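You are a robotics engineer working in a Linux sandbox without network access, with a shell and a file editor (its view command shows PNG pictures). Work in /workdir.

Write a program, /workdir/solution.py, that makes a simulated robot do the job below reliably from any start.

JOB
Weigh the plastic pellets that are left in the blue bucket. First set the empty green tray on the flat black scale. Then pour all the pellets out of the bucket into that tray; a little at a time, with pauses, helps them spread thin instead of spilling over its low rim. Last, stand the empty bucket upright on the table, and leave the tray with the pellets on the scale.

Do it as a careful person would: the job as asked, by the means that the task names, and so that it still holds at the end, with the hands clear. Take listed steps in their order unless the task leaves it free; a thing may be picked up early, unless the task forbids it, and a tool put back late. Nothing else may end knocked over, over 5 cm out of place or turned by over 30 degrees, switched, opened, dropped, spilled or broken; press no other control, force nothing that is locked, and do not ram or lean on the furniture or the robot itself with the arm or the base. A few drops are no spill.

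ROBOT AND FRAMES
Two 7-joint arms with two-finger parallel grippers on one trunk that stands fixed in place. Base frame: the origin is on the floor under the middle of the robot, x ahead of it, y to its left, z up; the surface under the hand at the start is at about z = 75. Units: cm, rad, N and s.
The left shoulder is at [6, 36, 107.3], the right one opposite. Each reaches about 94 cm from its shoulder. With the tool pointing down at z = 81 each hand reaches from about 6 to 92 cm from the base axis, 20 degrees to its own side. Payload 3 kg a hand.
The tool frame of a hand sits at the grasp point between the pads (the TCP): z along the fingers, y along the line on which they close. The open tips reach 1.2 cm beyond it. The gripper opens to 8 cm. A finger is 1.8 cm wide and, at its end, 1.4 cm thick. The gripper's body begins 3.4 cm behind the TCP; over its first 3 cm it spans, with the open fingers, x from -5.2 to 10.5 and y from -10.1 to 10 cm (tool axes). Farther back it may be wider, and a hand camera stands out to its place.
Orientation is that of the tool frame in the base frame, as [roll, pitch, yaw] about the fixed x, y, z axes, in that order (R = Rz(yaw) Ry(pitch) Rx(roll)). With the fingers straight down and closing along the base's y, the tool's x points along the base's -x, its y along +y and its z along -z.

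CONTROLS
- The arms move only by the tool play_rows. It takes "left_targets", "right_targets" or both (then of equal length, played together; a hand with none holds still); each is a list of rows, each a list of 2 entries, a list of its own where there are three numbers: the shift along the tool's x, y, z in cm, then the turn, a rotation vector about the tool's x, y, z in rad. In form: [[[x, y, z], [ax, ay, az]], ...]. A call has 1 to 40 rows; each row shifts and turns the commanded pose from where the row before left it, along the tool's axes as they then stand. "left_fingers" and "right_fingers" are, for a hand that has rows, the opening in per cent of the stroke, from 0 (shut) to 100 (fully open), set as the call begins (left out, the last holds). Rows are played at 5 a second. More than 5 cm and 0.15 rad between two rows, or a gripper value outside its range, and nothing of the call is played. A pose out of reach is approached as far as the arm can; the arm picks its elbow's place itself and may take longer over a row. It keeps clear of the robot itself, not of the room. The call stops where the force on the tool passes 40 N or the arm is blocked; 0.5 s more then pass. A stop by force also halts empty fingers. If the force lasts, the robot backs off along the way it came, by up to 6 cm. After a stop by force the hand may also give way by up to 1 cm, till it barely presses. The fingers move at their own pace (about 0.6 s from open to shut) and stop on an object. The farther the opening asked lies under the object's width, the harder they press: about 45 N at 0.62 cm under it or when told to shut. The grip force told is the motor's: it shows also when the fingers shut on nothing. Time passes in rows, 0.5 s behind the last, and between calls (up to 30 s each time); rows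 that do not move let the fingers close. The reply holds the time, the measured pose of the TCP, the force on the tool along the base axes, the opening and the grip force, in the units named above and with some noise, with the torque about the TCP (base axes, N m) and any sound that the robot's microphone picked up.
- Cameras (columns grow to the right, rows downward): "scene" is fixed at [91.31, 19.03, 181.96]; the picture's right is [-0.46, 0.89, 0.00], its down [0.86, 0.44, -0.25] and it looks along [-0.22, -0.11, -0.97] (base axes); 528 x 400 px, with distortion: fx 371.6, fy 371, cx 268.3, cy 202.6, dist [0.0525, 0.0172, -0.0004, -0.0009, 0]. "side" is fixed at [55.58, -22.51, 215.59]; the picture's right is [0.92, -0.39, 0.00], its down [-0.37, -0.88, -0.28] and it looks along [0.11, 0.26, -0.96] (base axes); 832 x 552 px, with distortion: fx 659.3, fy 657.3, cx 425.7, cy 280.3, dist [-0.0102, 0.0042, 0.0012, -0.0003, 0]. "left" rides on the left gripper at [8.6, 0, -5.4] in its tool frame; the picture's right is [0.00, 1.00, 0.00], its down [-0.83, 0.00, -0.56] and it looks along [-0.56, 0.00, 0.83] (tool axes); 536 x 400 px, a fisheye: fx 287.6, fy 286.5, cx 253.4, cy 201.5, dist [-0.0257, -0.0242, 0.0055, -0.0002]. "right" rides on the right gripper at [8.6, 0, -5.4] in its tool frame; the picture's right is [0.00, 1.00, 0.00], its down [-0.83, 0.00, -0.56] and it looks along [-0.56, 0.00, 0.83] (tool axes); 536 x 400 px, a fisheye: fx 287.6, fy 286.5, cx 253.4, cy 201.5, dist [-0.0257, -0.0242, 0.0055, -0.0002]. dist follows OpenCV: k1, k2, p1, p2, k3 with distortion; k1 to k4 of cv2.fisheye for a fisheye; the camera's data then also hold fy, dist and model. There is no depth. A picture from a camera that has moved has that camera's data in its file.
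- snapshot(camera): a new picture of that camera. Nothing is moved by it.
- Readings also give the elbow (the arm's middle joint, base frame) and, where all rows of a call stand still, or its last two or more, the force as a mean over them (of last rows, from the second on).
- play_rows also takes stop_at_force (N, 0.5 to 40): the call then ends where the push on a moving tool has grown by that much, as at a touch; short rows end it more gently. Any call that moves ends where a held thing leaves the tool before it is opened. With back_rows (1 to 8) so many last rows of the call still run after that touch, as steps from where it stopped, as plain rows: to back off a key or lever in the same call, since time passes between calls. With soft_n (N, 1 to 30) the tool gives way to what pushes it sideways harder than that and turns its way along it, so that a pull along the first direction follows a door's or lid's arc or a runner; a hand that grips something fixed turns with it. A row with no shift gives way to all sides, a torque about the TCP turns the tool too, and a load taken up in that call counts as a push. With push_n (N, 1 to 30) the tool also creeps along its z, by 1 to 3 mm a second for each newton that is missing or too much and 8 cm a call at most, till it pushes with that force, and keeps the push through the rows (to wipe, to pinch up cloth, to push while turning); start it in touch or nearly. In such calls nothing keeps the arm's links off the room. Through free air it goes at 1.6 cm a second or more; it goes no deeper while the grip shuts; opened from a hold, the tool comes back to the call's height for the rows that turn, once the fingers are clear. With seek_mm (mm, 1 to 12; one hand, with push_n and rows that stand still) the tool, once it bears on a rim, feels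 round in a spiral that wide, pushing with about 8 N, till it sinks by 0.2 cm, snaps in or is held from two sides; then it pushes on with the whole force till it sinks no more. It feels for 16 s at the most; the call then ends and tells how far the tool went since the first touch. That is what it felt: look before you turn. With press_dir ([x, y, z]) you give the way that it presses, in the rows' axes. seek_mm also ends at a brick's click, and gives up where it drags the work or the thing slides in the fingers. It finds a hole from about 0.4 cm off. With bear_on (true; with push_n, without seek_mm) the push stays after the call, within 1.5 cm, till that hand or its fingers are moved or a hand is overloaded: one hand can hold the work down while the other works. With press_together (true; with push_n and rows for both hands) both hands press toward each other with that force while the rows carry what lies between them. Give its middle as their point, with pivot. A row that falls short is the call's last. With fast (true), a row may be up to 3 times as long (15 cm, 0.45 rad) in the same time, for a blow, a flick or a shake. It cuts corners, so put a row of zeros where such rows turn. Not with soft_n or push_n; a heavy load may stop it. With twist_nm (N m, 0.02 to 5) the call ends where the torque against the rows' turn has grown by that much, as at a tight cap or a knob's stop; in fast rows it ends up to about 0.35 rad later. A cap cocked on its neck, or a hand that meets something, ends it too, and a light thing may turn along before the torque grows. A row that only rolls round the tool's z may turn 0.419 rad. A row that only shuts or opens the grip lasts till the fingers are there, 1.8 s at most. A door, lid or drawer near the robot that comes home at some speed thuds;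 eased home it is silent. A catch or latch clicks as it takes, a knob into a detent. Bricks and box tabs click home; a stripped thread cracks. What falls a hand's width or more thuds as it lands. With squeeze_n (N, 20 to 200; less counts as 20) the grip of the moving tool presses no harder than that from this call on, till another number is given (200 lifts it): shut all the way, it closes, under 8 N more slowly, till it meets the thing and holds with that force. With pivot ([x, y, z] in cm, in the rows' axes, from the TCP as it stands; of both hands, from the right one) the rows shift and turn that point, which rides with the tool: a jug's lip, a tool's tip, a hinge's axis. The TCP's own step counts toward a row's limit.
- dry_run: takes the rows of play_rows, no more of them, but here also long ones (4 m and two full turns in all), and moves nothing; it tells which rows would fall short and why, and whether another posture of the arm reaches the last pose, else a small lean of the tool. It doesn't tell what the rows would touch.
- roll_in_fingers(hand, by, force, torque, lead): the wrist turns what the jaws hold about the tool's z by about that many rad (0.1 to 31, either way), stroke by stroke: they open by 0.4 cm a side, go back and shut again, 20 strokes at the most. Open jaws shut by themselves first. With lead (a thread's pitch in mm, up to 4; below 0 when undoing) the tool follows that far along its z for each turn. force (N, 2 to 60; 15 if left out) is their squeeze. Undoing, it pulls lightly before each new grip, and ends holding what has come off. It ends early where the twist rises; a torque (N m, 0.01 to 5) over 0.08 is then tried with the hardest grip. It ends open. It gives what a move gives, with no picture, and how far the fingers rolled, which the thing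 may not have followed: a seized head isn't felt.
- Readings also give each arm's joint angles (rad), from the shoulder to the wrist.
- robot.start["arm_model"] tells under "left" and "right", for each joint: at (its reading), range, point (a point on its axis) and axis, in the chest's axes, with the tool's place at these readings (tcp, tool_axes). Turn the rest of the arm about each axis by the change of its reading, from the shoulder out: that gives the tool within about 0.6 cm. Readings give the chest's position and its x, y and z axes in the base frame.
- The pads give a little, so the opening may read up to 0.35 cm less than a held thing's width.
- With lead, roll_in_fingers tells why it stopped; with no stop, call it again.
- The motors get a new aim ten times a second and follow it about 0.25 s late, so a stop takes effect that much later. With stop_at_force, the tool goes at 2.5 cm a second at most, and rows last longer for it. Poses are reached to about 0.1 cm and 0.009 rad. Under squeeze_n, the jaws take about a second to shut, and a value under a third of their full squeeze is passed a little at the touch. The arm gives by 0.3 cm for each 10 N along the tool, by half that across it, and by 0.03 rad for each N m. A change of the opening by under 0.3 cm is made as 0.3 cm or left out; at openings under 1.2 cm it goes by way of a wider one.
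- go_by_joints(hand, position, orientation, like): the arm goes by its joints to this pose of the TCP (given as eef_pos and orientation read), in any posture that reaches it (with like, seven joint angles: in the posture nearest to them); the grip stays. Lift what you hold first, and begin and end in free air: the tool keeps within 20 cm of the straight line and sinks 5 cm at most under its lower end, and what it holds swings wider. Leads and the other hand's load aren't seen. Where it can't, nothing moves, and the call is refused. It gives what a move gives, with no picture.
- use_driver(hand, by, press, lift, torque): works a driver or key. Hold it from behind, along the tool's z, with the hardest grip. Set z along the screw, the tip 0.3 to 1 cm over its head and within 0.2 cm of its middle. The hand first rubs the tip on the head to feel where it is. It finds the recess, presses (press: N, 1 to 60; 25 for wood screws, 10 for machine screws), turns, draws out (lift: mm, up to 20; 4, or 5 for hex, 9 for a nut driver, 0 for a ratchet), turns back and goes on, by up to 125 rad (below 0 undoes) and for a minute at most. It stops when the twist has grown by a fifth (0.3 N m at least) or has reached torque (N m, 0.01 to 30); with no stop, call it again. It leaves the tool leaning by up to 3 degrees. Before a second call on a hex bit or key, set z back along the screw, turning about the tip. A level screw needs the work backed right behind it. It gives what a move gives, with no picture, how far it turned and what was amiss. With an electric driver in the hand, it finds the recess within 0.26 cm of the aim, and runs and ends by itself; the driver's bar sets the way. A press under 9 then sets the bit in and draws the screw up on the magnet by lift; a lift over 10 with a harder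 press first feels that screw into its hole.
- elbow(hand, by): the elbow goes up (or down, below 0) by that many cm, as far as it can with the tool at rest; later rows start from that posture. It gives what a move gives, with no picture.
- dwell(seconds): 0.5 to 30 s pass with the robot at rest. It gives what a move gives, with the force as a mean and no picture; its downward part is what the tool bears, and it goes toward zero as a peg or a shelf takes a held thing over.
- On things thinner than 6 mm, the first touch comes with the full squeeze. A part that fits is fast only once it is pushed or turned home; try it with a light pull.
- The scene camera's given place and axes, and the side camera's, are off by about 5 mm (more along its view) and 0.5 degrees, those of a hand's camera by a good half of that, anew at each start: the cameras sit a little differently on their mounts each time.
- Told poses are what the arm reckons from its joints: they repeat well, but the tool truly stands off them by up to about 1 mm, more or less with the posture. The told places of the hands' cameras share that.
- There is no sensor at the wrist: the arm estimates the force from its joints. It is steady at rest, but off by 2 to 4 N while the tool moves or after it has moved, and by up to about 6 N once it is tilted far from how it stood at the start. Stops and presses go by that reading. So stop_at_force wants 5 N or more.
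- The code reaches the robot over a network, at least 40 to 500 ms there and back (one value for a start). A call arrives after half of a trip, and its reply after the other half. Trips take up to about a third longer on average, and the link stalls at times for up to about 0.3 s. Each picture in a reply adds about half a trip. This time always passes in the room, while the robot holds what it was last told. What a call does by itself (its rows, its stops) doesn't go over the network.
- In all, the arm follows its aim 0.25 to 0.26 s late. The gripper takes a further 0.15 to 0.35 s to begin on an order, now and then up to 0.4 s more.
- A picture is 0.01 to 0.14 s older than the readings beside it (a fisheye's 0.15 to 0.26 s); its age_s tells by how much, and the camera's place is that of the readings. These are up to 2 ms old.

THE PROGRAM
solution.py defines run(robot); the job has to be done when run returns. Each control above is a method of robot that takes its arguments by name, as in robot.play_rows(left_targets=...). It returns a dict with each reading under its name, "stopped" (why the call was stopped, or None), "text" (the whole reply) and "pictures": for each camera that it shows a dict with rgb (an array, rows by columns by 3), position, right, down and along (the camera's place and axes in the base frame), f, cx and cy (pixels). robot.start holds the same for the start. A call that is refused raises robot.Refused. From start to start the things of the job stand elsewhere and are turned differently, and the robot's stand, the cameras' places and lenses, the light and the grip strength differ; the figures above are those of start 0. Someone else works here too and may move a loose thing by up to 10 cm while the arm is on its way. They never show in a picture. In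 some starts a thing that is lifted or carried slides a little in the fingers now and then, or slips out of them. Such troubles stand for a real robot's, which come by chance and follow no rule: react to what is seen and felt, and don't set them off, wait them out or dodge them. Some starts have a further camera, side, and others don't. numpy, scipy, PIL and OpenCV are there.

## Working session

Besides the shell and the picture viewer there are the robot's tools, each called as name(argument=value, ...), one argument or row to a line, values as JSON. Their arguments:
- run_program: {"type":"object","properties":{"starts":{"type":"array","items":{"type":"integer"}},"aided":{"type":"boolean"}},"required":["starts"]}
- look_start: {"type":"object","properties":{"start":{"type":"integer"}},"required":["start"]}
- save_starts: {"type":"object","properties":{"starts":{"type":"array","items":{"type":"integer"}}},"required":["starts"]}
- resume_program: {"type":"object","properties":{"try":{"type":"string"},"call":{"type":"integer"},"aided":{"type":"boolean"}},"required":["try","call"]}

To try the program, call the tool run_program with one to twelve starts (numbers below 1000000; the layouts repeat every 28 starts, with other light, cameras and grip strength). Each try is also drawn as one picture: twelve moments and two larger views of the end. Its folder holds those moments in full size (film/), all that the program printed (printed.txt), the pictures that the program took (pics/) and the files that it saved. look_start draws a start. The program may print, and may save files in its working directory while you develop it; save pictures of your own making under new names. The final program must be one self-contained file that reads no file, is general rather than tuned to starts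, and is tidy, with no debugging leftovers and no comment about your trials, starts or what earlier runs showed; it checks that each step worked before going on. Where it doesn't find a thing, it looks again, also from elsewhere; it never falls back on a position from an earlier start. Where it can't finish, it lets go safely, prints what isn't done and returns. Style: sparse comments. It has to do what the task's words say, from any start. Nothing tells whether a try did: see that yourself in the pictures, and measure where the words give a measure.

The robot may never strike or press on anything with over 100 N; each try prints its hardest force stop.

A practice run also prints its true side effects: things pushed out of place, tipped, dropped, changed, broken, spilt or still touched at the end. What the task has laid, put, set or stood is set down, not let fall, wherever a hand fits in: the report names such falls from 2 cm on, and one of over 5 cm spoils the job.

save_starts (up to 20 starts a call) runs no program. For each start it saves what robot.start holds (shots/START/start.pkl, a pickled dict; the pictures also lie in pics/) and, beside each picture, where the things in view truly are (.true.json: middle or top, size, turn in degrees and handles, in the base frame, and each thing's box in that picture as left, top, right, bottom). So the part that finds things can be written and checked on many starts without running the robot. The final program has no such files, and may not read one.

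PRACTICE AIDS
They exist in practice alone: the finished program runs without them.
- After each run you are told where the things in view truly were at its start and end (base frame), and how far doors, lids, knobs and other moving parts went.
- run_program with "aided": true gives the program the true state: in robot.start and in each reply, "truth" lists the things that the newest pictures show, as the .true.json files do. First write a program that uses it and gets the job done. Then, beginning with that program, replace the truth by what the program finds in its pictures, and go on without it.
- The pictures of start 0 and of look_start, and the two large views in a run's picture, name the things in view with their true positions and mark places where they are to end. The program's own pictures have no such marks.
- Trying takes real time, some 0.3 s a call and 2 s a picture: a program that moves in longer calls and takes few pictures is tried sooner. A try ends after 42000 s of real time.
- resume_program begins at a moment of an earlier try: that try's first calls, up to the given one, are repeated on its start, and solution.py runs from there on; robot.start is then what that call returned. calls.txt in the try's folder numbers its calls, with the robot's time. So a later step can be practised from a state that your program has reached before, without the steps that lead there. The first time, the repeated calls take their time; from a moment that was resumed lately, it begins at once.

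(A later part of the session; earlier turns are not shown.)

```bash
cd /workdir; mkdir -p v; cat > mont.py <<'E'
import sys,cv2,numpy as np
def mont(files,out,cols=4,w=500,labels=None):
    ims=[]
    for i,f in enumerate(files):
        im=cv2.imread(f) if isinstance(f,str) else f
        h=int(w*0.76)
        s=min(w/im.shape[1],h/im.shape[0])
        im=cv2.resize(im,None,fx=s,fy=s,interpolation=cv2.INTER_AREA if s<1 else cv2.INTER_CUBIC)
        c=np.zeros((h,w,3),np.uint8); c[:im.shape[0],:im.shape[1]]=im[:h,:w]
        cv2.putText(c,labels[i] if labels else (f[-30:] if isinstance(f,str) else str(i)),(3,14),0,0.45,(0,255,255),1)
        ims.append(c)
    while len(ims)%cols: ims.append(np.zeros_like(ims[0]))
    cv2.imwrite(out,np.vstack([np.hstack(ims[i:i+cols]) for i in range(0,len(ims),cols)]))
if __name__=='__main__':
    mont(sys.argv[4:],sys.argv[1],int(sys.argv[2]),int(sys.argv[3]))
E
python3 mont.py v/a.png 4 480 $(for i in 1 2 3 4 5 7 11 13 17 21 22 23; do echo shots/$i/pics/000_scene.png; done)
python3 mont.py v/b.png 2 900 shots/0/pics/000_scene.png shots/0/pics/000_left.png shots/28/pics/000_left.png shots/8/pics/000_left.png
```

```text
(no output)
```

View /workdir/v/a.png

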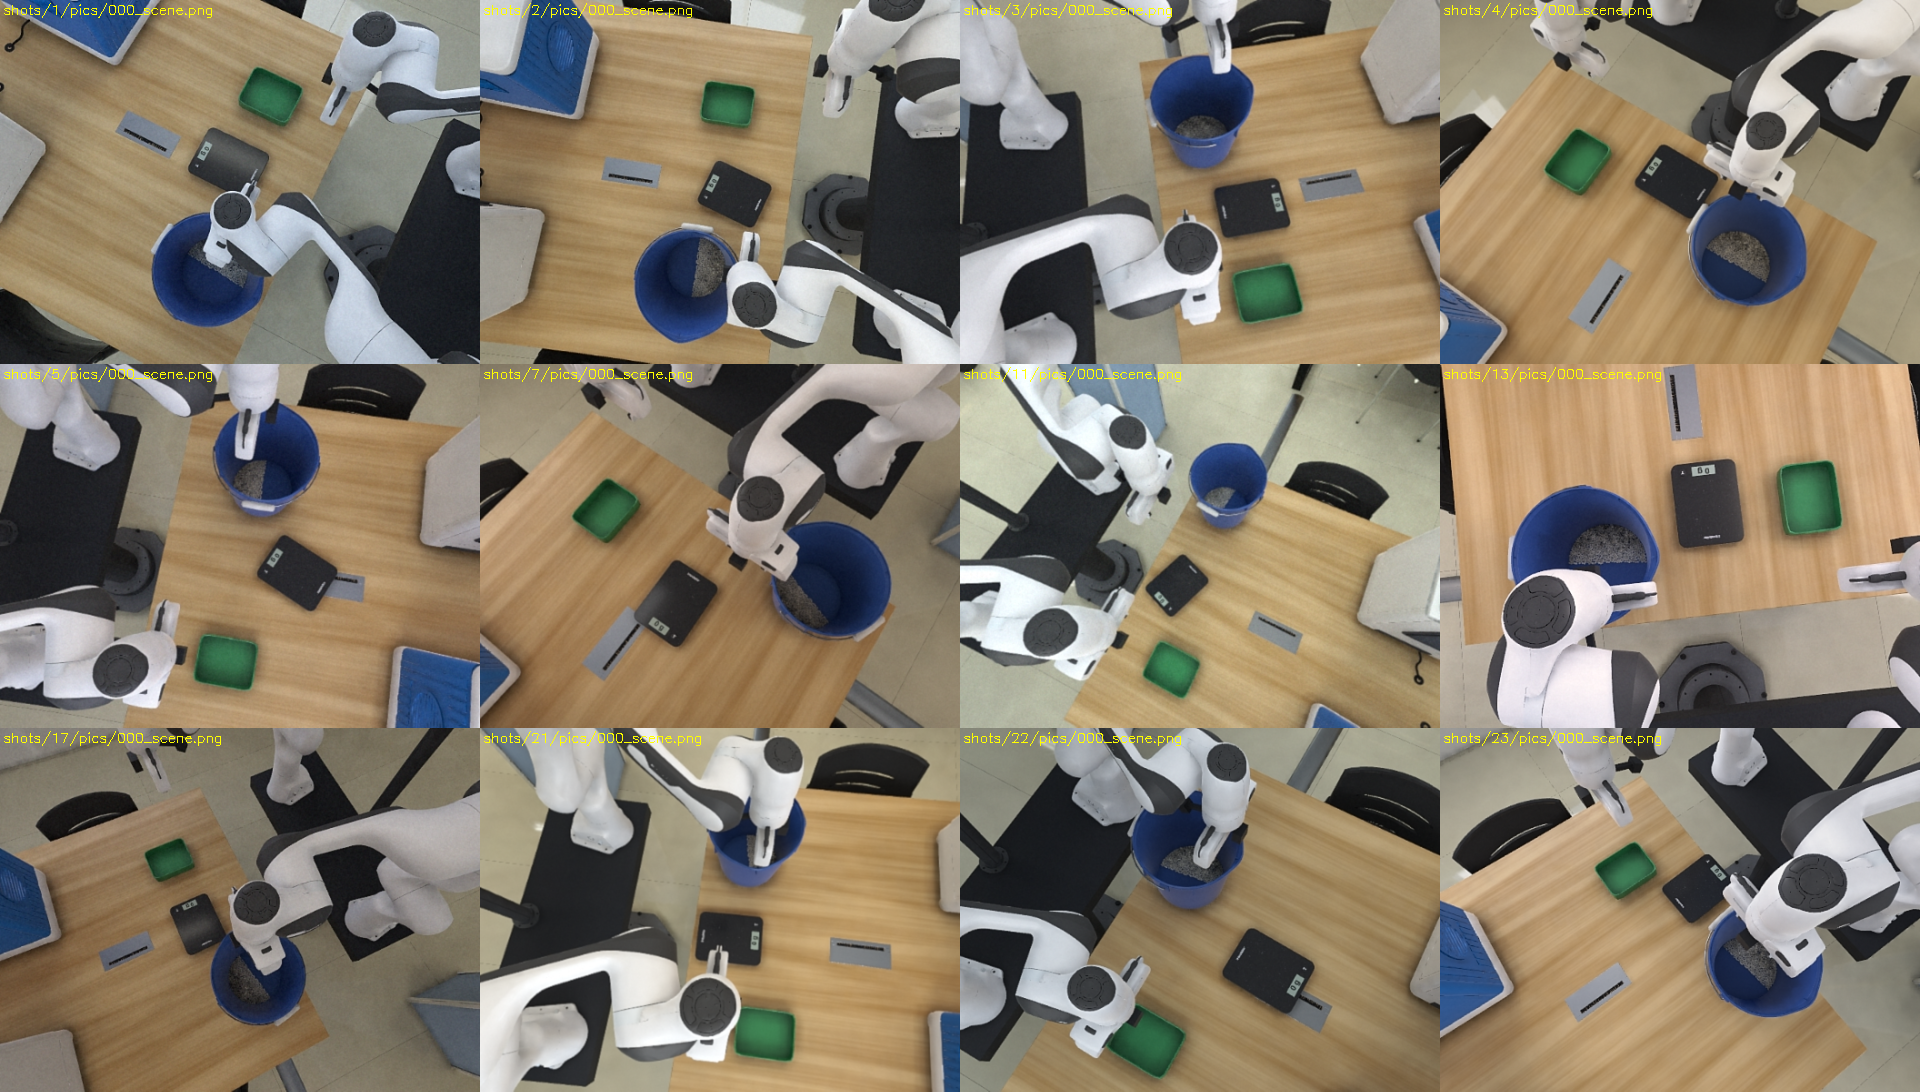

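View /workdir/v/b.png

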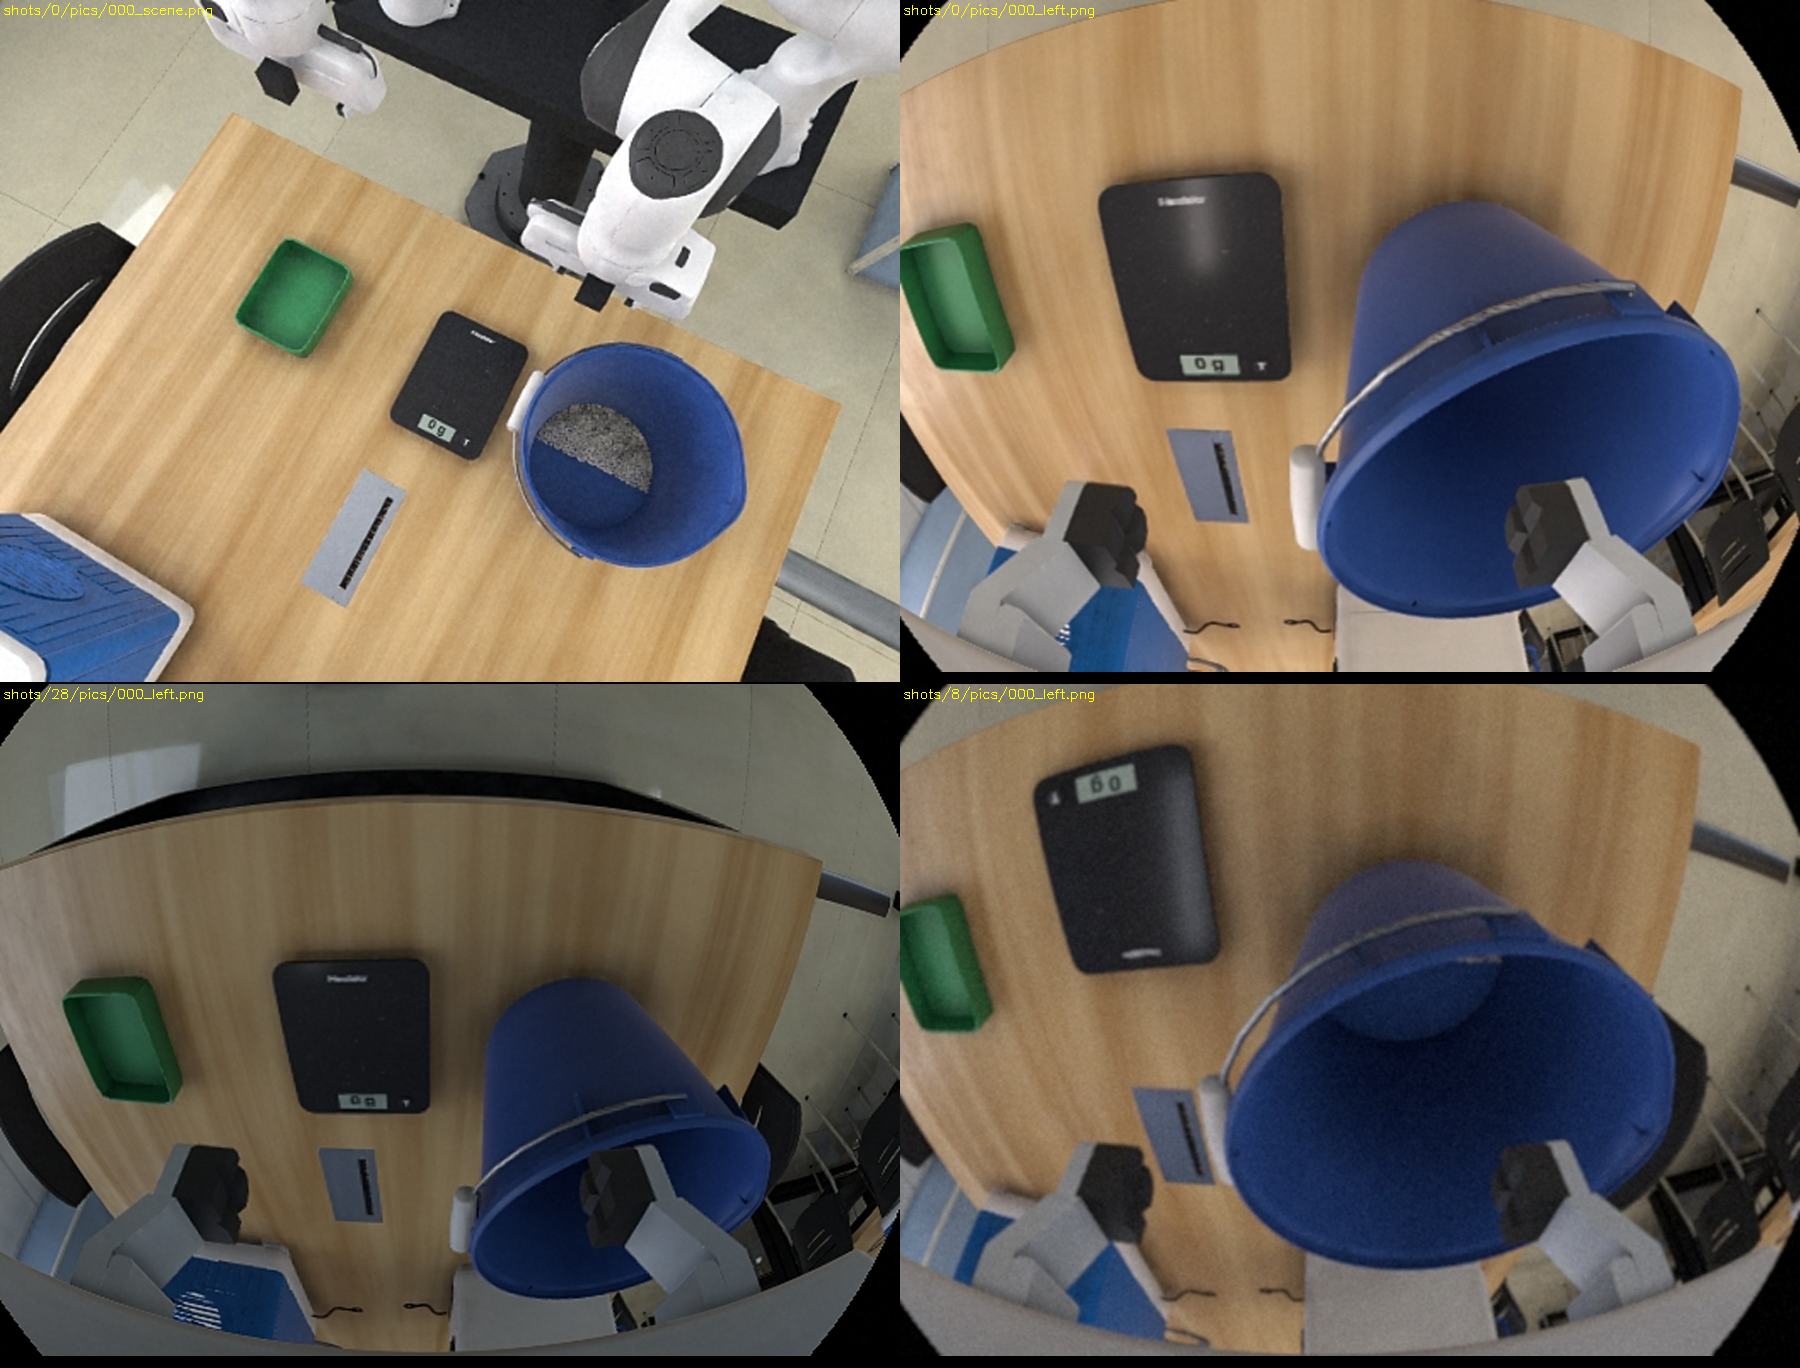

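```bash
cd /workdir; mkdir -p dev; cat > dev/base.py <<'E'
import pickle
import numpy as np, cv2
from scipy.spatial.transform import Rotation as Rot

def unit(v): v=np.asarray(v,float); return v/np.linalg.norm(v)
def rz(a): return Rot.from_rotvec([0,0,a]).as_matrix()
def rv(v): return Rot.from_rotvec(v).as_matrix()
def pose(R,p):
    T=np.eye(4); T[:3,:3]=R; T[:3,3]=p; return T
DOWN=np.diag([-1.,1,-1])
inv=np.linalg.inv
class Bot:
    def __init__(s,robot):
        s.r=robot; s.last=robot.start; s.log=[]
        s.cmd={h:s.meas(h) for h in('left','right')}
        s.truth={}; s.note(robot.start)
    def note(s,rep):
        for t in rep.get('truth',[]) or []: s.truth[t['name']]=t
    def meas(s,h): return pose(Rot.from_euler('xyz',s.last[h+'_orientation']).as_matrix(),s.last[h+'_eef_pos'])
    def rows(s,T0,way,step,turn):
        rows=[]
        for T1 in way:
            d=T1[:3,3]-T0[:3,3]; w=Rot.from_matrix(T0[:3,:3].T@T1[:3,:3]).as_rotvec()
            n=max(1,int(np.ceil(max(np.linalg.norm(d)/step,np.linalg.norm(w)/turn))))
            for i in range(n):
                R=T0[:3,:3]@rv(w*i/n)
                rows.append([(R.T@d/n).tolist(),(w/n).tolist()])
            T0=T1
        return rows
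    def go(s,h,way,step=4,turn=0.12,fingers=None,show=True,**kw):
        if isinstance(way,np.ndarray): way=[way]
        rows=s.rows(s.cmd[h],way,step,turn)
        if fingers is not None: kw[h+'_fingers']=fingers
        for i in range(0,len(rows),40):
            s.last=s.r.play_rows(**{h+'_targets':rows[i:i+40]},**kw); s.note(s.last)
            if s.last['stopped']: break
        s.cmd[h]=s.meas(h) if s.last['stopped'] else way[-1]
        if show: s.show(h,way[-1])
        return s.last
    def grip(s,h,f,n=1,**kw): return s.go(h,[s.cmd[h]]*n,fingers=f,**kw)
    def show(s,h,T=None):
        L=s.last; e=inv(T if T is not None else s.cmd[h])@s.meas(h)
        print(f"t={L['time']} {h} p={L[h+'_eef_pos']} err={np.round(e[:3,3],2)} {np.round(Rot.from_matrix(e[:3,:3]).as_rotvec(),3)} F={L[h+'_wrist_force']} M={L[h+'_torque']} w={L[h+'_gripper_width']} g={L[h+'_grip_force']} q={np.round(L[h+'_joint angles'],2).tolist()} stop={L['stopped']} pics={list(L.get('pictures',{}))}")
    def dwell(s,h,t):
        s.last=s.r.dwell(seconds=t); s.show(h)
    def snap(s,c):
        rep=s.r.snapshot(camera=c); s.note(rep); return rep['pictures'][c]
    def tell(s,*names):
        for n in names:
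            t=s.truth.get(n); print('   ',{k:v for k,v in t.items() if k not in('box','moves','shut_open')})
CAM=pose(np.array([[0,1,0],[-0.8276,0,-0.5613],[-0.5613,0,0.8276]]).T,[8.6,0,-5.4])
def look_pose(eye,at,down):
    z=unit(np.array(at,float)-eye); x=unit(np.cross(down,z)); y=np.cross(z,x)
    return pose(np.c_[x,y,z],eye)@inv(CAM)
E
cat > dev/e1.py <<'E'
def run(robot):
    b=Bot(robot)
    print(robot.start['truth'])
    B=b.truth['bucket']; c=np.array(B['centre']); yaw=np.radians(B['yaw'])
    T=look_pose(np.array([c[0],c[1],125.]),[c[0],c[1],75],[1,0,0])
    r=b.go('left',[pose(DOWN,[60,22,120]),T]); print(r['text']); print(r.keys())
    b.snap('left')
    T=look_pose(np.array([c[0]-22,c[1]-30,101.]),[c[0],c[1]-10,95],[0,0,1])
    print(robot.dry_run(right_targets=b.rows(b.cmd['right'],[T],400,6))['text'])
    G=pose(DOWN,[c[0],c[1]-13.8,108]); b.go('left',G); b.snap('left')
    G=pose(DOWN,[c[0],c[1]-13.8,98.7]); b.go('left',G,step=1,stop_at_force=8); b.snap('left')
    b.go('right',pose(rz(0.9)@DOWN@rv([0,-0.6,0]),[62,-8,97]))
    b.snap('right')
    r=b.grip('left',0,squeeze_n=200); print(r['text']); b.snap('left'); b.tell('bucket','bucket handle')
    b.dwell('left',1)
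    for dz in (1,3,6):
        G2=G.copy(); G2[2,3]+=dz
        b.go('left',G2,step=0.5); b.dwell('left',1); b.snap('right'); b.tell('bucket','bucket handle')
    b.snap('left')
    b.grip('left',0,3);b.grip('left',0,3);b.dwell('left',10);b.snap('right'); b.tell('bucket','bucket handle')
    b.go('left',G,step=0.5)
    b.grip('left',100)
    b.go('left',pose(DOWN,[c[0],c[1]-13.8,112]))
E
cat dev/base.py dev/e1.py > solution.py
```

```text
(no output)
```

run_program(
  starts=[0],
  aided=true,
)

```text
start 0: the program ran to its end; ended at 49 s after 29 calls; force stops 0; side effects: none; picture: runs/003_start0/film.png
truly, at the start (base frame, cm): finished parts tray middle [73.0, -23.0, 77.0], turned 0.0 degrees; pellet scale middle [73.1, 9.5, 75.9], turned 91.0 degrees; bucket middle [75.0, 35.0, 88.2], turned 0.0 degrees; aisle row first table top top [144.0, 7.0, 75.0], turned 0.0 degrees; bucket handle middle [75.0, 21.7, 98.8], turned to 93.0 degrees (shut 93.0, open -93.0); pellet scale tare button middle [81.6, 15.1, 76.9], slid to -0.0 (shut 0.0, open 0.2)
truly, at the end (base frame, cm): finished parts tray middle [73.0, -23.0, 77.0], turned 0.0 degrees; pellet scale middle [73.1, 9.5, 75.9], turned 91.0 degrees; bucket middle [75.6, 42.5, 88.2], turned 9.0 degrees; aisle row first table top top [144.0, 7.0, 75.0], turned 0.0 degrees; bucket handle middle [77.6, 29.4, 98.8], turned to 93.0 degrees (shut 93.0, open -93.0); pellet scale tare button middle [81.6, 15.1, 76.9], slid to -0.0 (shut 0.0, open 0.2)
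truly, parts that move: bucket handle turns from 93 (shut) to -93 (open) degrees: 93 at the start, 93 to 93 on the way, 93 at the end; pellet scale tare button slides from 0 (shut) to 2 (open) mm: -0 at the start, -0 to -0 on the way, -0 at the end
 0.1, 1.46, -0.05, 1.14, 0.23] stop=None pics=[]
    {'name': 'bucket', 'centre': [75.4, 38.3, 88.2], 'size': [28.0, 27.6, 26.5], 'yaw': 9.0, 'tilt': 0, 'foot_top_z': [75.0, 101.5]}
    {'name': 'bucket handle', 'centre': [77.6, 25.3, 98.8], 'handles': [[77.8, 24.0, 98.7]], 'axis': [0.99, 0.16, 0.0], 'pivot': [75.4, 38.3, 99.5], 'now': 93.0}
t=27.1 left p=[74.89, 21.37, 104.52] err=[0.11 0.17 0.18] [ 0.008 -0.006  0.006] F=[1.5, -1.3, 1.1] M=[0.22, 0.15, 0.05] w=0.0 g=35.0 q=[0.13, 0.51, 0.1, 1.42, -0.04, 1.21, 0.23] stop=None pics=[]
t=28.7 left p=[74.89, 21.37, 104.52] err=[0.11 0.17 0.18] [ 0.008 -0.006  0.006] F=[1.5, -1.1, 1.1] M=[0.19, 0.15, 0.05] w=0.0 g=34.8 q=[0.13, 0.51, 0.1, 1.42, -0.04, 1.21, 0.23] stop=None pics=[]
    {'name': 'bucket', 'centre': [75.4, 38.3, 88.2], 'size': [28.0, 27.6, 26.5], 'yaw': 9.0, 'tilt': 0, 'foot_top_z': [75.0, 101.5]}
    {'name': 'bucket handle', 'centre': [77.6, 25.3, 98.8], 'handles': [[77.8, 24.0, 98.7]], 'axis': [0.99, 0.16, 0.0], 'pivot': [75.4, 38.3, 99.5], 'now': 93.0}
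t=30.5 left p=[74.89, 21.37, 104.52] err=[0.11 0.17 0.18] [ 0.008 -0.006  0.006] F=[1.4, -1.3, 0.8] M=[0.21, 0.14, 0.05] w=0.0 g=34.8 q=[0.13, 0.51, 0.1, 1.42, -0.04, 1.21, 0.23] stop=None pics=[]
t=31.8 left p=[74.89, 21.37, 104.52] err=[0.11 0.17 0.18] [ 0.008 -0.006  0.006] F=[1.5, -1.4, 0.9] M=[0.22, 0.15, 0.05] w=0.0 g=34.9 q=[0.13, 0.51, 0.1, 1.42, -0.04, 1.21, 0.23] stop=None pics=[]
t=42.5 left p=[74.89, 21.37, 104.52] err=[0.11 0.17 0.18] [ 0.008 -0.006  0.006] F=[1.6, -1.3, 1.0] M=[0.21, 0.16, 0.06] w=0.0 g=34.5 q=[0.13, 0.51, 0.1, 1.42, -0.04, 1.21, 0.23] stop=None pics=[]
    {'name': 'bucket', 'centre': [75.4, 38.3, 88.2], 'size': [28.0, 27.6, 26.5], 'yaw': 9.0, 'tilt': 0, 'foot_top_z': [75.0, 101.5]}
    {'name': 'bucket handle', 'centre': [77.6, 25.3, 98.8], 'handles': [[77.8, 24.0, 98.7]], 'axis': [0.99, 0.16, 0.0], 'pivot': [75.4, 38.3, 99.5], 'now': 93.0}
t=45.8 left p=[74.92, 21.22, 98.53] err=[0.08 0.02 0.17] [ 0.008 -0.006  0.006] F=[0.0, -1.4, 2.9] M=[0.14, -0.12, 0.08] w=0.0 g=34.7 q=[0.13, 0.56, 0.09, 1.5, -0.05, 1.08, 0.23] stop=None pics=[]
t=47.4 left p=[74.96, 21.22, 98.55] err=[0.04 0.02 0.15] [0.007 0.003 0.007] F=[0.1, -1.7, 2.4] M=[0.24, -0.04, 0.0] w=7.96 g=0.1 q=[0.13, 0.57, 0.1, 1.48, -0.05, 1.1, 0.23] stop=None pics=[]
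t=48.9 left p=[74.88, 21.37, 111.74] err=[0.12 0.17 0.26] [0.009 0.    0.008] F=[2.2, -0.3, 0.4] M=[0.1, 0.15, 0.12] w=7.96 g=0.0 q=[0.14, 0.5, 0.1, 1.25, -0.04, 1.39, 0.22] stop=None pics=[]
```

```bash
cd /workdir; ls runs/003_start0 runs/003_start0/pics; cut -c1-260 runs/003_start0/printed.txt | head -60; cut -c1-150 runs/003_start0/calls.txt | head -14; python3 mont.py v/a.png 3 640 $(ls runs/003_start0/pics/*.png | grep -v 000_ | head -6)
```

```text
runs/003_start0:
calls.txt
film
film.png
pics
printed.txt
solution.py

runs/003_start0/pics:
000_left.json
000_left.png
000_right.json
000_right.png
000_scene.json
000_scene.png
000_side.json
000_side.png
002_left.json
002_left.png
006_left.json
006_left.png
008_left.json
008_left.png
011_right.json
011_right.png
013_left.json
013_left.png
019_right.json
019_right.png
022_right.json
022_right.png
026_right.json
026_right.png
027_left.json
027_left.png
032_right.json
032_right.png
[{'name': 'finished parts tray', 'centre': [73.0, -23.0, 77.0], 'size': [17.9, 14.0, 4.0], 'yaw': 0.0, 'tilt': 0, 'foot_top_z': [75.0, 79.0]}, {'name': 'pellet scale', 'centre': [73.1, 9.5, 75.9], 'size': [17.0, 22.0, 1.8], 'yaw': 91.0, 'tilt': 0, 'foot_top_z'
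t=2.6 left p=[71.05, 29.57, 117.5] err=[ 7.66 -5.43  3.02] [-0.002 -0.25   0.   ] F=[1.6, 0.6, 1.1] M=[-0.06, -0.02, 0.1] w=8.0 g=0.1 q=[0.07, 0.82, 0.05, 0.51, -0.0, 2.15, 0.11] stop=None pics=[]
time: 2.6
left_eef_pos: [71.05, 29.57, 117.5]
left_orientation: [3.14, -0.346, 3.141]
left_wrist_force: [1.6, 0.6, 1.1]
left_torque: [-0.06, -0.02, 0.1]
left_gripper_width: 8.0
left_grip_force: 0.1
left_joint angles: [0.07, 0.82, 0.051, 0.513, -0.002, 2.154, 0.11]
left_elbow: [34.6, 33.61, 122.8]
left hand out of reach, approached as far as the arm can: row 7 (row 7: the arm is stretched; short by 2.0 cm and 0.052 rad)
right_eef_pos: [56.66, -19.25, 116.22]
right_orientation: [-3.141, 0.0, -3.141]
right_wrist_force: [-2.1, -0.7, 1.2]
right_torque: [0.05, -0.22, 0.03]
right_gripper_width: 8.0
right_grip_force: 0.1
right_joint angles: [0.234, -0.089, 0.082, 1.937, 0.009, 1.293, 0.312]
right_elbow: [11.1, -34.09, 139.5]
left joints allow a turn about the tool's z of: [3.84, -1.92]
chest position: [0.01, -0.02, 107.3]
chest axes: [[1.0, 0.0, 0.0001], [0.0, 1.0, 0.0001], [-0.0001, -0.0001, 1.0]]
dict_keys(['stopped', 'text', 'time', 'left_eef_pos', 'left_orientation', 'left_wrist_force', 'left_torque', 'left_gripper_width', 'left_grip_force', 'left_joint angles', 'left_elbow', 'left hand out of reach, approached as far as the arm can', 'right_eef_pos'
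every row is in reach
t=5.0 left p=[68.99, 15.83, 109.01] err=[ 6.01 -5.37 -1.01] [-0.006 -0.248 -0.004] F=[0.3, 0.6, 1.9] M=[0.07, 0.16, -0.08] w=8.0 g=0.1 q=[0.24, 0.21, 0.1, 1.81, -0.14, 0.89, 0.41] stop=None pics=[]
t=9.9 left p=[71.18, 15.76, 100.78] err=[ 3.82 -5.44 -2.08] [-0.009 -0.248 -0.003] F=[0.1, 0.6, 1.9] M=[0.04, 0.01, -0.05] w=8.0 g=0.0 q=[0.24, 0.36, 0.08, 1.82, -0.17, 0.74, 0.43] stop=stopped in row 10 (left hand): the force on the tool changed by as much as
t=12.6 right p=[62.0, -8.01, 97.09] err=[-0.04 -0.01 -0.08] [-0.001 -0.002 -0.002] F=[-1.0, -2.0, 2.3] M=[0.12, 0.16, -0.34] w=8.0 g=0.1 q=[0.2, 0.23, 0.31, 2.22, 0.84, 0.22, -1.21] stop=None pics=[]
t=14.5 left p=[71.1, 15.77, 100.62] err=[0.12 0.01 0.14] [ 0.011 -0.002  0.002] F=[0.8, -1.1, 0.3] M=[0.07, 0.09, -0.02] w=0.0 g=34.4 q=[0.23, 0.35, 0.09, 1.83, -0.16, 0.72, 0.42] stop=None pics=[]
time: 14.5
left_eef_pos: [71.1, 15.77, 100.62]
left_orientation: [-3.14, 0.25, 3.141]
left_wrist_force: [0.8, -1.1, 0.3]
left_mean force: [0.13, -0.9, 0.94]
left_torque: [0.07, 0.09, -0.02]
left_gripper_width: 0.0
left_grip_force: 34.4
left_joint angles: [0.23, 0.354, 0.089, 1.833, -0.157, 0.723, 0.415]
left_elbow: [23.99, 31.01, 134.09]
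right_eef_pos: [61.98, -7.98, 96.97]
right_orientation: [3.14, 0.6, -2.242]
right_wrist_force: [-0.4, -1.9, 3.8]
right_mean force: [-0.51, -1.86, 3.71]
right_torque: [0.04, 0.16, -0.19]
right_gripper_width: 8.0
right_grip_force: 0.0
right_joint angles: [0.201, 0.236, 0.307, 2.215, 0.843, 0.22, -1.203]
right_elbow: [20.2, -30.6, 136.18]
left joints allow a turn about the tool's z of: [4.538, -1.745]
chest position: [0.01, -0.01, 107.3]
chest axes: [[1.0, 0.0, 0.0], [0.0, 1.0, 0.0], [0.0, 0.0, 1.0]]
    {'name': 'bucket', 'centre': [74.3, 34.7, 88.2], 'size': [28.0, 27.6, 26.5], 'yaw': 7.0, 'tilt': 0, 'foot_top_z': [75.0, 101.5]}
    {'name': 'bucket handle', 'centre': [75.8, 21.5, 98.8], 'handles': [[76.0, 20.2, 98.7]], 'axis': [0.99, 0.11, 0.0], 'pivot': [74.3, 34.7, 99.5], 'now': 93.0}
t=16.4 left p=[71.1, 15.77, 100.63] err=[0.11 0.01 0.13] [ 0.011 -0.002  0.002] F=[0.7, -1.0, 0.4] M=[0.06, 0.07, -0.03] w=0.0 g=34.6 q=[0.23, 0.35, 0.09, 1.83, -0.16, 0.72, 0.42] stop=None pics=[]
t=19.9 left p=[74.96, 21.25, 99.56] err=[0.04 0.05 0.14] [ 0.008 -0.004  0.006] F=[-0.4, -0.9, 2.6] M=[0.05, -0.08, 0.05] w=0.0 g=34.9 q=[0.13, 0.55, 0.1, 1.48, -0.05, 1.1, 0.23] stop=None pics=[]
t=21.6 left p=[74.96, 21.23, 99.56] err=[0.04 0.03 0.14] [ 0.008 -0.006  0.006] F=[-0.1, 0.3, 2.0] M=[0.0, -0.08, 0.03] w=0.0 g=35.1 q=[0.13, 0.55, 0.1, 1.48, -0.05, 1.1, 0.23] stop=None pics=[]
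    {'name': 'bucket', 'centre': [75.4, 38.3, 88.2], 'size': [28.0, 27.6, 26.5], 'yaw': 9.0, 'tilt': 0, 'foot_top_z': [75.0, 101.5]}
    {'name': 'bucket handle', 'centre': [77.6, 25.3, 98.8], 'handles': [[77.8, 24.0, 98.7]], 'axis': [0.99, 0.16, 0.0], 'pivot': [75.4, 38.3, 99.5], 'now': 93.0}
t=23.3 left p=[74.94, 21.25, 101.53] err=[0.06 0.05 0.17] [ 0.008 -0.006  0.006] F=[0.8, 0.8, 0.0] M=[-0.03, -0.05, 0.03] w=0.0 g=34.9 q=[0.13, 0.53, 0.1, 1.46, -0.05, 1.14, 0.23] stop=None pics=[]
t=24.9 left p=[74.94, 21.26, 101.51] err=[0.06 0.06 0.19] [ 0.008 -0.006  0.006] F=[0.7, 0.6, 0.0] M=[-0.02, -0.06, 0.03] w=0.0 g=34.8 q=[0.13, 0.53, 0.1, 1.46, -0.05, 1.14, 0.23] stop=None pics=[]
1 2.6 s play_rows
2 2.7 s snapshot
3 3.0 s dry_run
4 5.0 s play_rows
5 5.2 s snapshot
6 9.9 s play_rows
7 10.0 s snapshot
8 12.6 s play_rows
9 12.8 s snapshot
10 14.5 s play_rows
11 14.7 s snapshot
12 16.4 s dwell
13 19.9 s play_rows
14 21.6 s dwell
```

View /workdir/v/a.png

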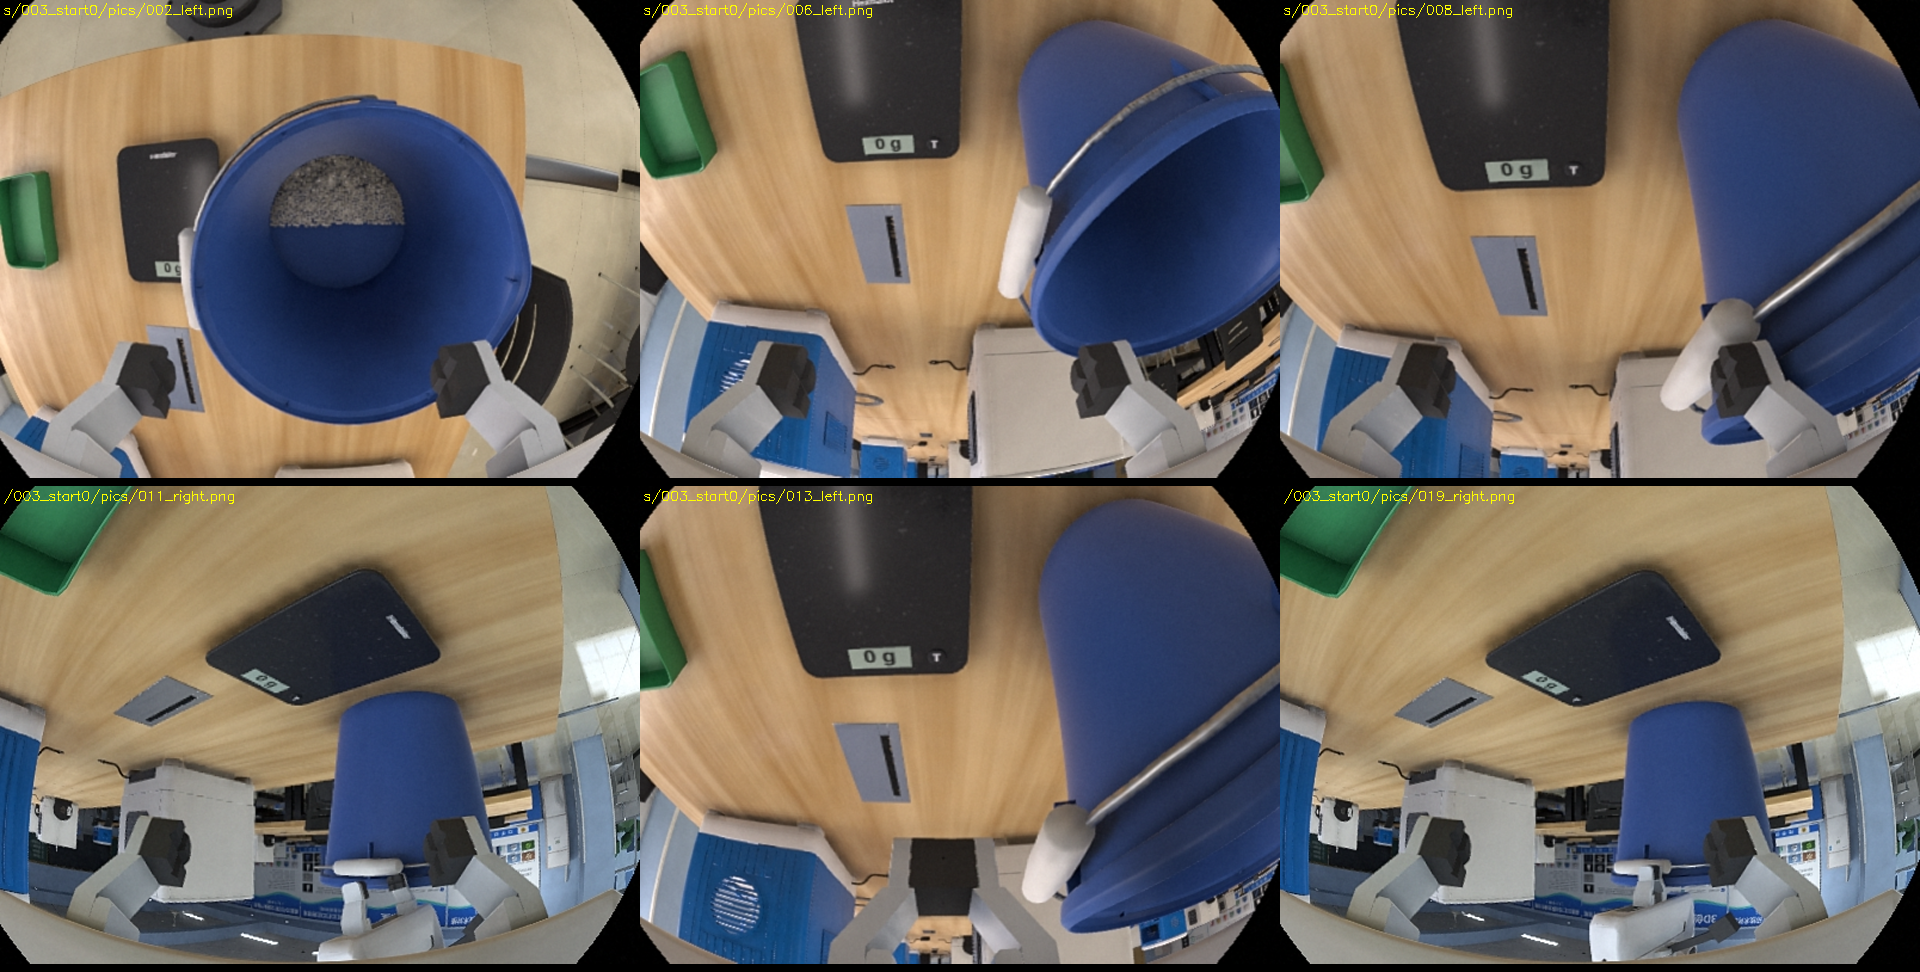

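```bash
cd /workdir; python3 - <<'E'
s=open('dev/base.py').read()
s=s.replace("s.cmd[h]=s.meas(h) if s.last['stopped'] else way[-1]","s.cmd[h]=s.meas(h) if s.last['stopped'] or 'out of reach' in s.last['text'] else way[-1]\n        for l in s.last['text'].split('\\n'):\n            if not l.startswith(('time','left_','right_','chest','left joints allow','right joints allow')): print('  !!',l)")
s=s.replace(" stop={L['stopped']} pics={list(L.get('pictures',{}))}","")
s=s.replace("print('   ',{k:v for k,v in t.items() if k not in('box','moves','shut_open')})","print('   ',*[f'{k}={v}' for k,v in t.items() if k not in('box','moves','shut_open','size','name')])")
open('dev/base.py','w').write(s)
E
cat > dev/e1.py <<'E'
def run(robot):
    b=Bot(robot)
    B=b.truth['bucket']; c=np.array(B['centre']); yaw=np.radians(B['yaw'])
    b.go('left',pose(DOWN,[c[0]+8,c[1],113])); b.snap('left')
    b.go('left',pose(DOWN,[c[0],c[1]+12,113])); b.snap('left')
    G=pose(DOWN,[c[0],c[1]-13.8,108]); b.go('left',G); b.snap('left')
    G=pose(DOWN,[c[0],c[1]-13.8,98.7]); b.go('left',G,step=1,stop_at_force=8); b.snap('left')
    b.go('right',pose(rz(1.0)@DOWN@rv([0,-0.9,0]),[c[0]-22,c[1]-30,95]))
    b.snap('right')
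    r=b.grip('left',0,squeeze_n=200);  b.snap('left'); b.tell('bucket','bucket handle')
    b.dwell('left',1)
    for dz in (1,3,6):
        G2=G.copy(); G2[2,3]+=dz
        b.go('left',G2,step=0.5); b.dwell('left',1); b.snap('right'); b.tell('bucket','bucket handle')
    b.snap('left')
    b.grip('left',0,3);b.grip('left',0,3);b.dwell('left',10);b.snap('right'); b.tell('bucket','bucket handle')
    b.go('left',G,step=0.5)
    b.grip('left',100)
    b.go('left',pose(DOWN,[c[0],c[1]-13.8,112]))
E
cat dev/base.py dev/e1.py > solution.py
```

```text
(no output)
```

run_program(
  starts=[5],
  aided=true,
)

```text
start 5: the program ran to its end; ended at 46 s after 30 calls; force stops 0; side effects: none; picture: runs/004_start5/film.png
truly, at the start (base frame, cm): finished parts tray middle [63.0, -28.0, 77.0], turned 0.0 degrees; pellet scale middle [80.8, 2.7, 75.9], turned -115.0 degrees; bucket middle [65.0, 30.0, 88.2], turned 0.0 degrees; aisle row first table top top [134.0, 2.0, 75.0], turned 0.0 degrees; bucket handle middle [65.0, 16.7, 98.8], turned to 93.0 degrees (shut 93.0, open -93.0); pellet scale tare button middle [70.7, 1.3, 76.9], slid to -0.0 (shut 0.0, open 0.2)
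truly, at the end (base frame, cm): finished parts tray middle [63.0, -28.0, 77.0], turned 0.0 degrees; pellet scale middle [80.8, 2.7, 75.9], turned -115.0 degrees; bucket middle [65.0, 30.0, 88.2], turned 0.0 degrees; aisle row first table top top [134.0, 2.0, 75.0], turned 0.0 degrees; bucket handle middle [65.0, 16.8, 98.8], turned to 93.0 degrees (shut 93.0, open -93.0); pellet scale tare button middle [70.7, 1.3, 76.9], slid to -0.0 (shut 0.0, open 0.2)
truly, parts that move: bucket handle turns from 93 (shut) to -93 (open) degrees: 93 at the start, 92.1 to 93 on the way, 93 at the end; pellet scale tare button slides from 0 (shut) to 2 (open) mm: -0 at the start, -0 to -0 on the way, -0 at the end
.0, 99.8] handles=[[65.0, 15.7, 99.8]] axis=[1.0, 0.0, 0.0] pivot=[65.0, 30.3, 99.9] now=93.0
t=20.6 left p=[64.98, 16.18, 101.54] err=[ 0.02 -0.02  0.16] [ 0.013 -0.    -0.002] F=[1.4, 0.8, -4.8] M=[-0.59, 0.07, -0.07] w=2.73 g=35.9 q=[0.2, 0.27, 0.13, 1.86, -0.03, 1.01, 0.34]
t=22.2 left p=[64.99, 16.17, 101.55] err=[ 0.01 -0.03  0.15] [0.011 0.    0.001] F=[1.6, 0.5, -4.6] M=[-0.55, 0.16, -0.03] w=2.73 g=35.8 q=[0.2, 0.27, 0.13, 1.86, -0.03, 1.01, 0.34]
    centre=[65.0, 28.8, 89.5] yaw=0.0 tilt=8 foot_top_z=[74.5, 104.5]
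    centre=[65.0, 17.0, 101.7] handles=[[65.0, 15.7, 101.8]] axis=[1.0, 0.0, 0.0] pivot=[65.0, 30.3, 100.6] now=93.0
t=24.2 left p=[65.01, 16.17, 104.67] err=[-0.01 -0.03  0.03] [-0.001 -0.003 -0.002] F=[1.0, -0.3, -5.9] M=[-0.44, 0.05, 0.02] w=2.73 g=36.2 q=[0.21, 0.24, 0.13, 1.82, -0.04, 1.08, 0.35]
t=25.9 left p=[65.05, 16.15, 104.65] err=[-0.05 -0.05  0.05] [-0.002  0.    -0.002] F=[0.8, -0.5, -5.7] M=[-0.38, 0.07, 0.01] w=2.73 g=35.4 q=[0.21, 0.25, 0.13, 1.81, -0.04, 1.09, 0.35]
    centre=[65.1, 28.9, 92.8] yaw=0.0 tilt=7 foot_top_z=[77.9, 107.6]
    centre=[65.0, 17.0, 104.8] handles=[[65.0, 15.7, 104.9]] axis=[1.0, 0.0, 0.0] pivot=[65.0, 30.2, 103.9] now=93.0
t=27.4 left p=[65.05, 16.15, 104.65] err=[-0.05 -0.05  0.05] [-0.002  0.    -0.002] F=[0.7, -0.5, -5.7] M=[-0.39, 0.07, 0.01] w=2.73 g=36.3 q=[0.21, 0.25, 0.13, 1.81, -0.04, 1.09, 0.35]
t=28.6 left p=[65.05, 16.15, 104.65] err=[-0.05 -0.05  0.05] [-0.002  0.    -0.002] F=[0.7, -0.5, -5.7] M=[-0.4, 0.07, 0.03] w=2.73 g=36.5 q=[0.21, 0.25, 0.13, 1.81, -0.04, 1.09, 0.35]
t=39.2 left p=[65.05, 16.15, 104.65] err=[-0.05 -0.05  0.05] [-0.002  0.    -0.002] F=[0.7, -0.5, -5.6] M=[-0.38, 0.06, 0.02] w=2.73 g=35.8 q=[0.21, 0.25, 0.13, 1.81, -0.04, 1.09, 0.35]
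    centre=[65.1, 28.9, 92.7] yaw=0.0 tilt=7 foot_top_z=[77.9, 107.6]
    centre=[65.0, 17.0, 104.8] handles=[[65.0, 15.7, 104.9]] axis=[1.0, 0.0, 0.0] pivot=[65.0, 30.2, 103.9] now=93.0
t=42.4 left p=[64.97, 16.22, 98.85] err=[ 0.03  0.02 -0.15] [-0.036  0.    -0.   ] F=[1.8, -1.2, -0.5] M=[0.57, 0.19, 0.12] w=2.82 g=36.0 q=[0.22, 0.31, 0.12, 1.87, -0.08, 0.97, 0.38]
t=44.7 left p=[64.96, 16.25, 98.87] err=[ 0.04  0.05 -0.17] [-0.03   0.002  0.001] F=[1.6, 0.3, -0.5] M=[-0.01, 0.18, 0.09] w=8.0 g=0.0 q=[0.22, 0.31, 0.12, 1.87, -0.08, 0.97, 0.38]
t=46.1 left p=[64.96, 16.22, 112.04] err=[ 0.04  0.02 -0.04] [-0.004 -0.002  0.   ] F=[0.9, 0.4, -1.7] M=[-0.08, 0.07, -0.06] w=8.0 g=0.0 q=[0.21, 0.2, 0.13, 1.68, -0.03, 1.26, 0.34]
```

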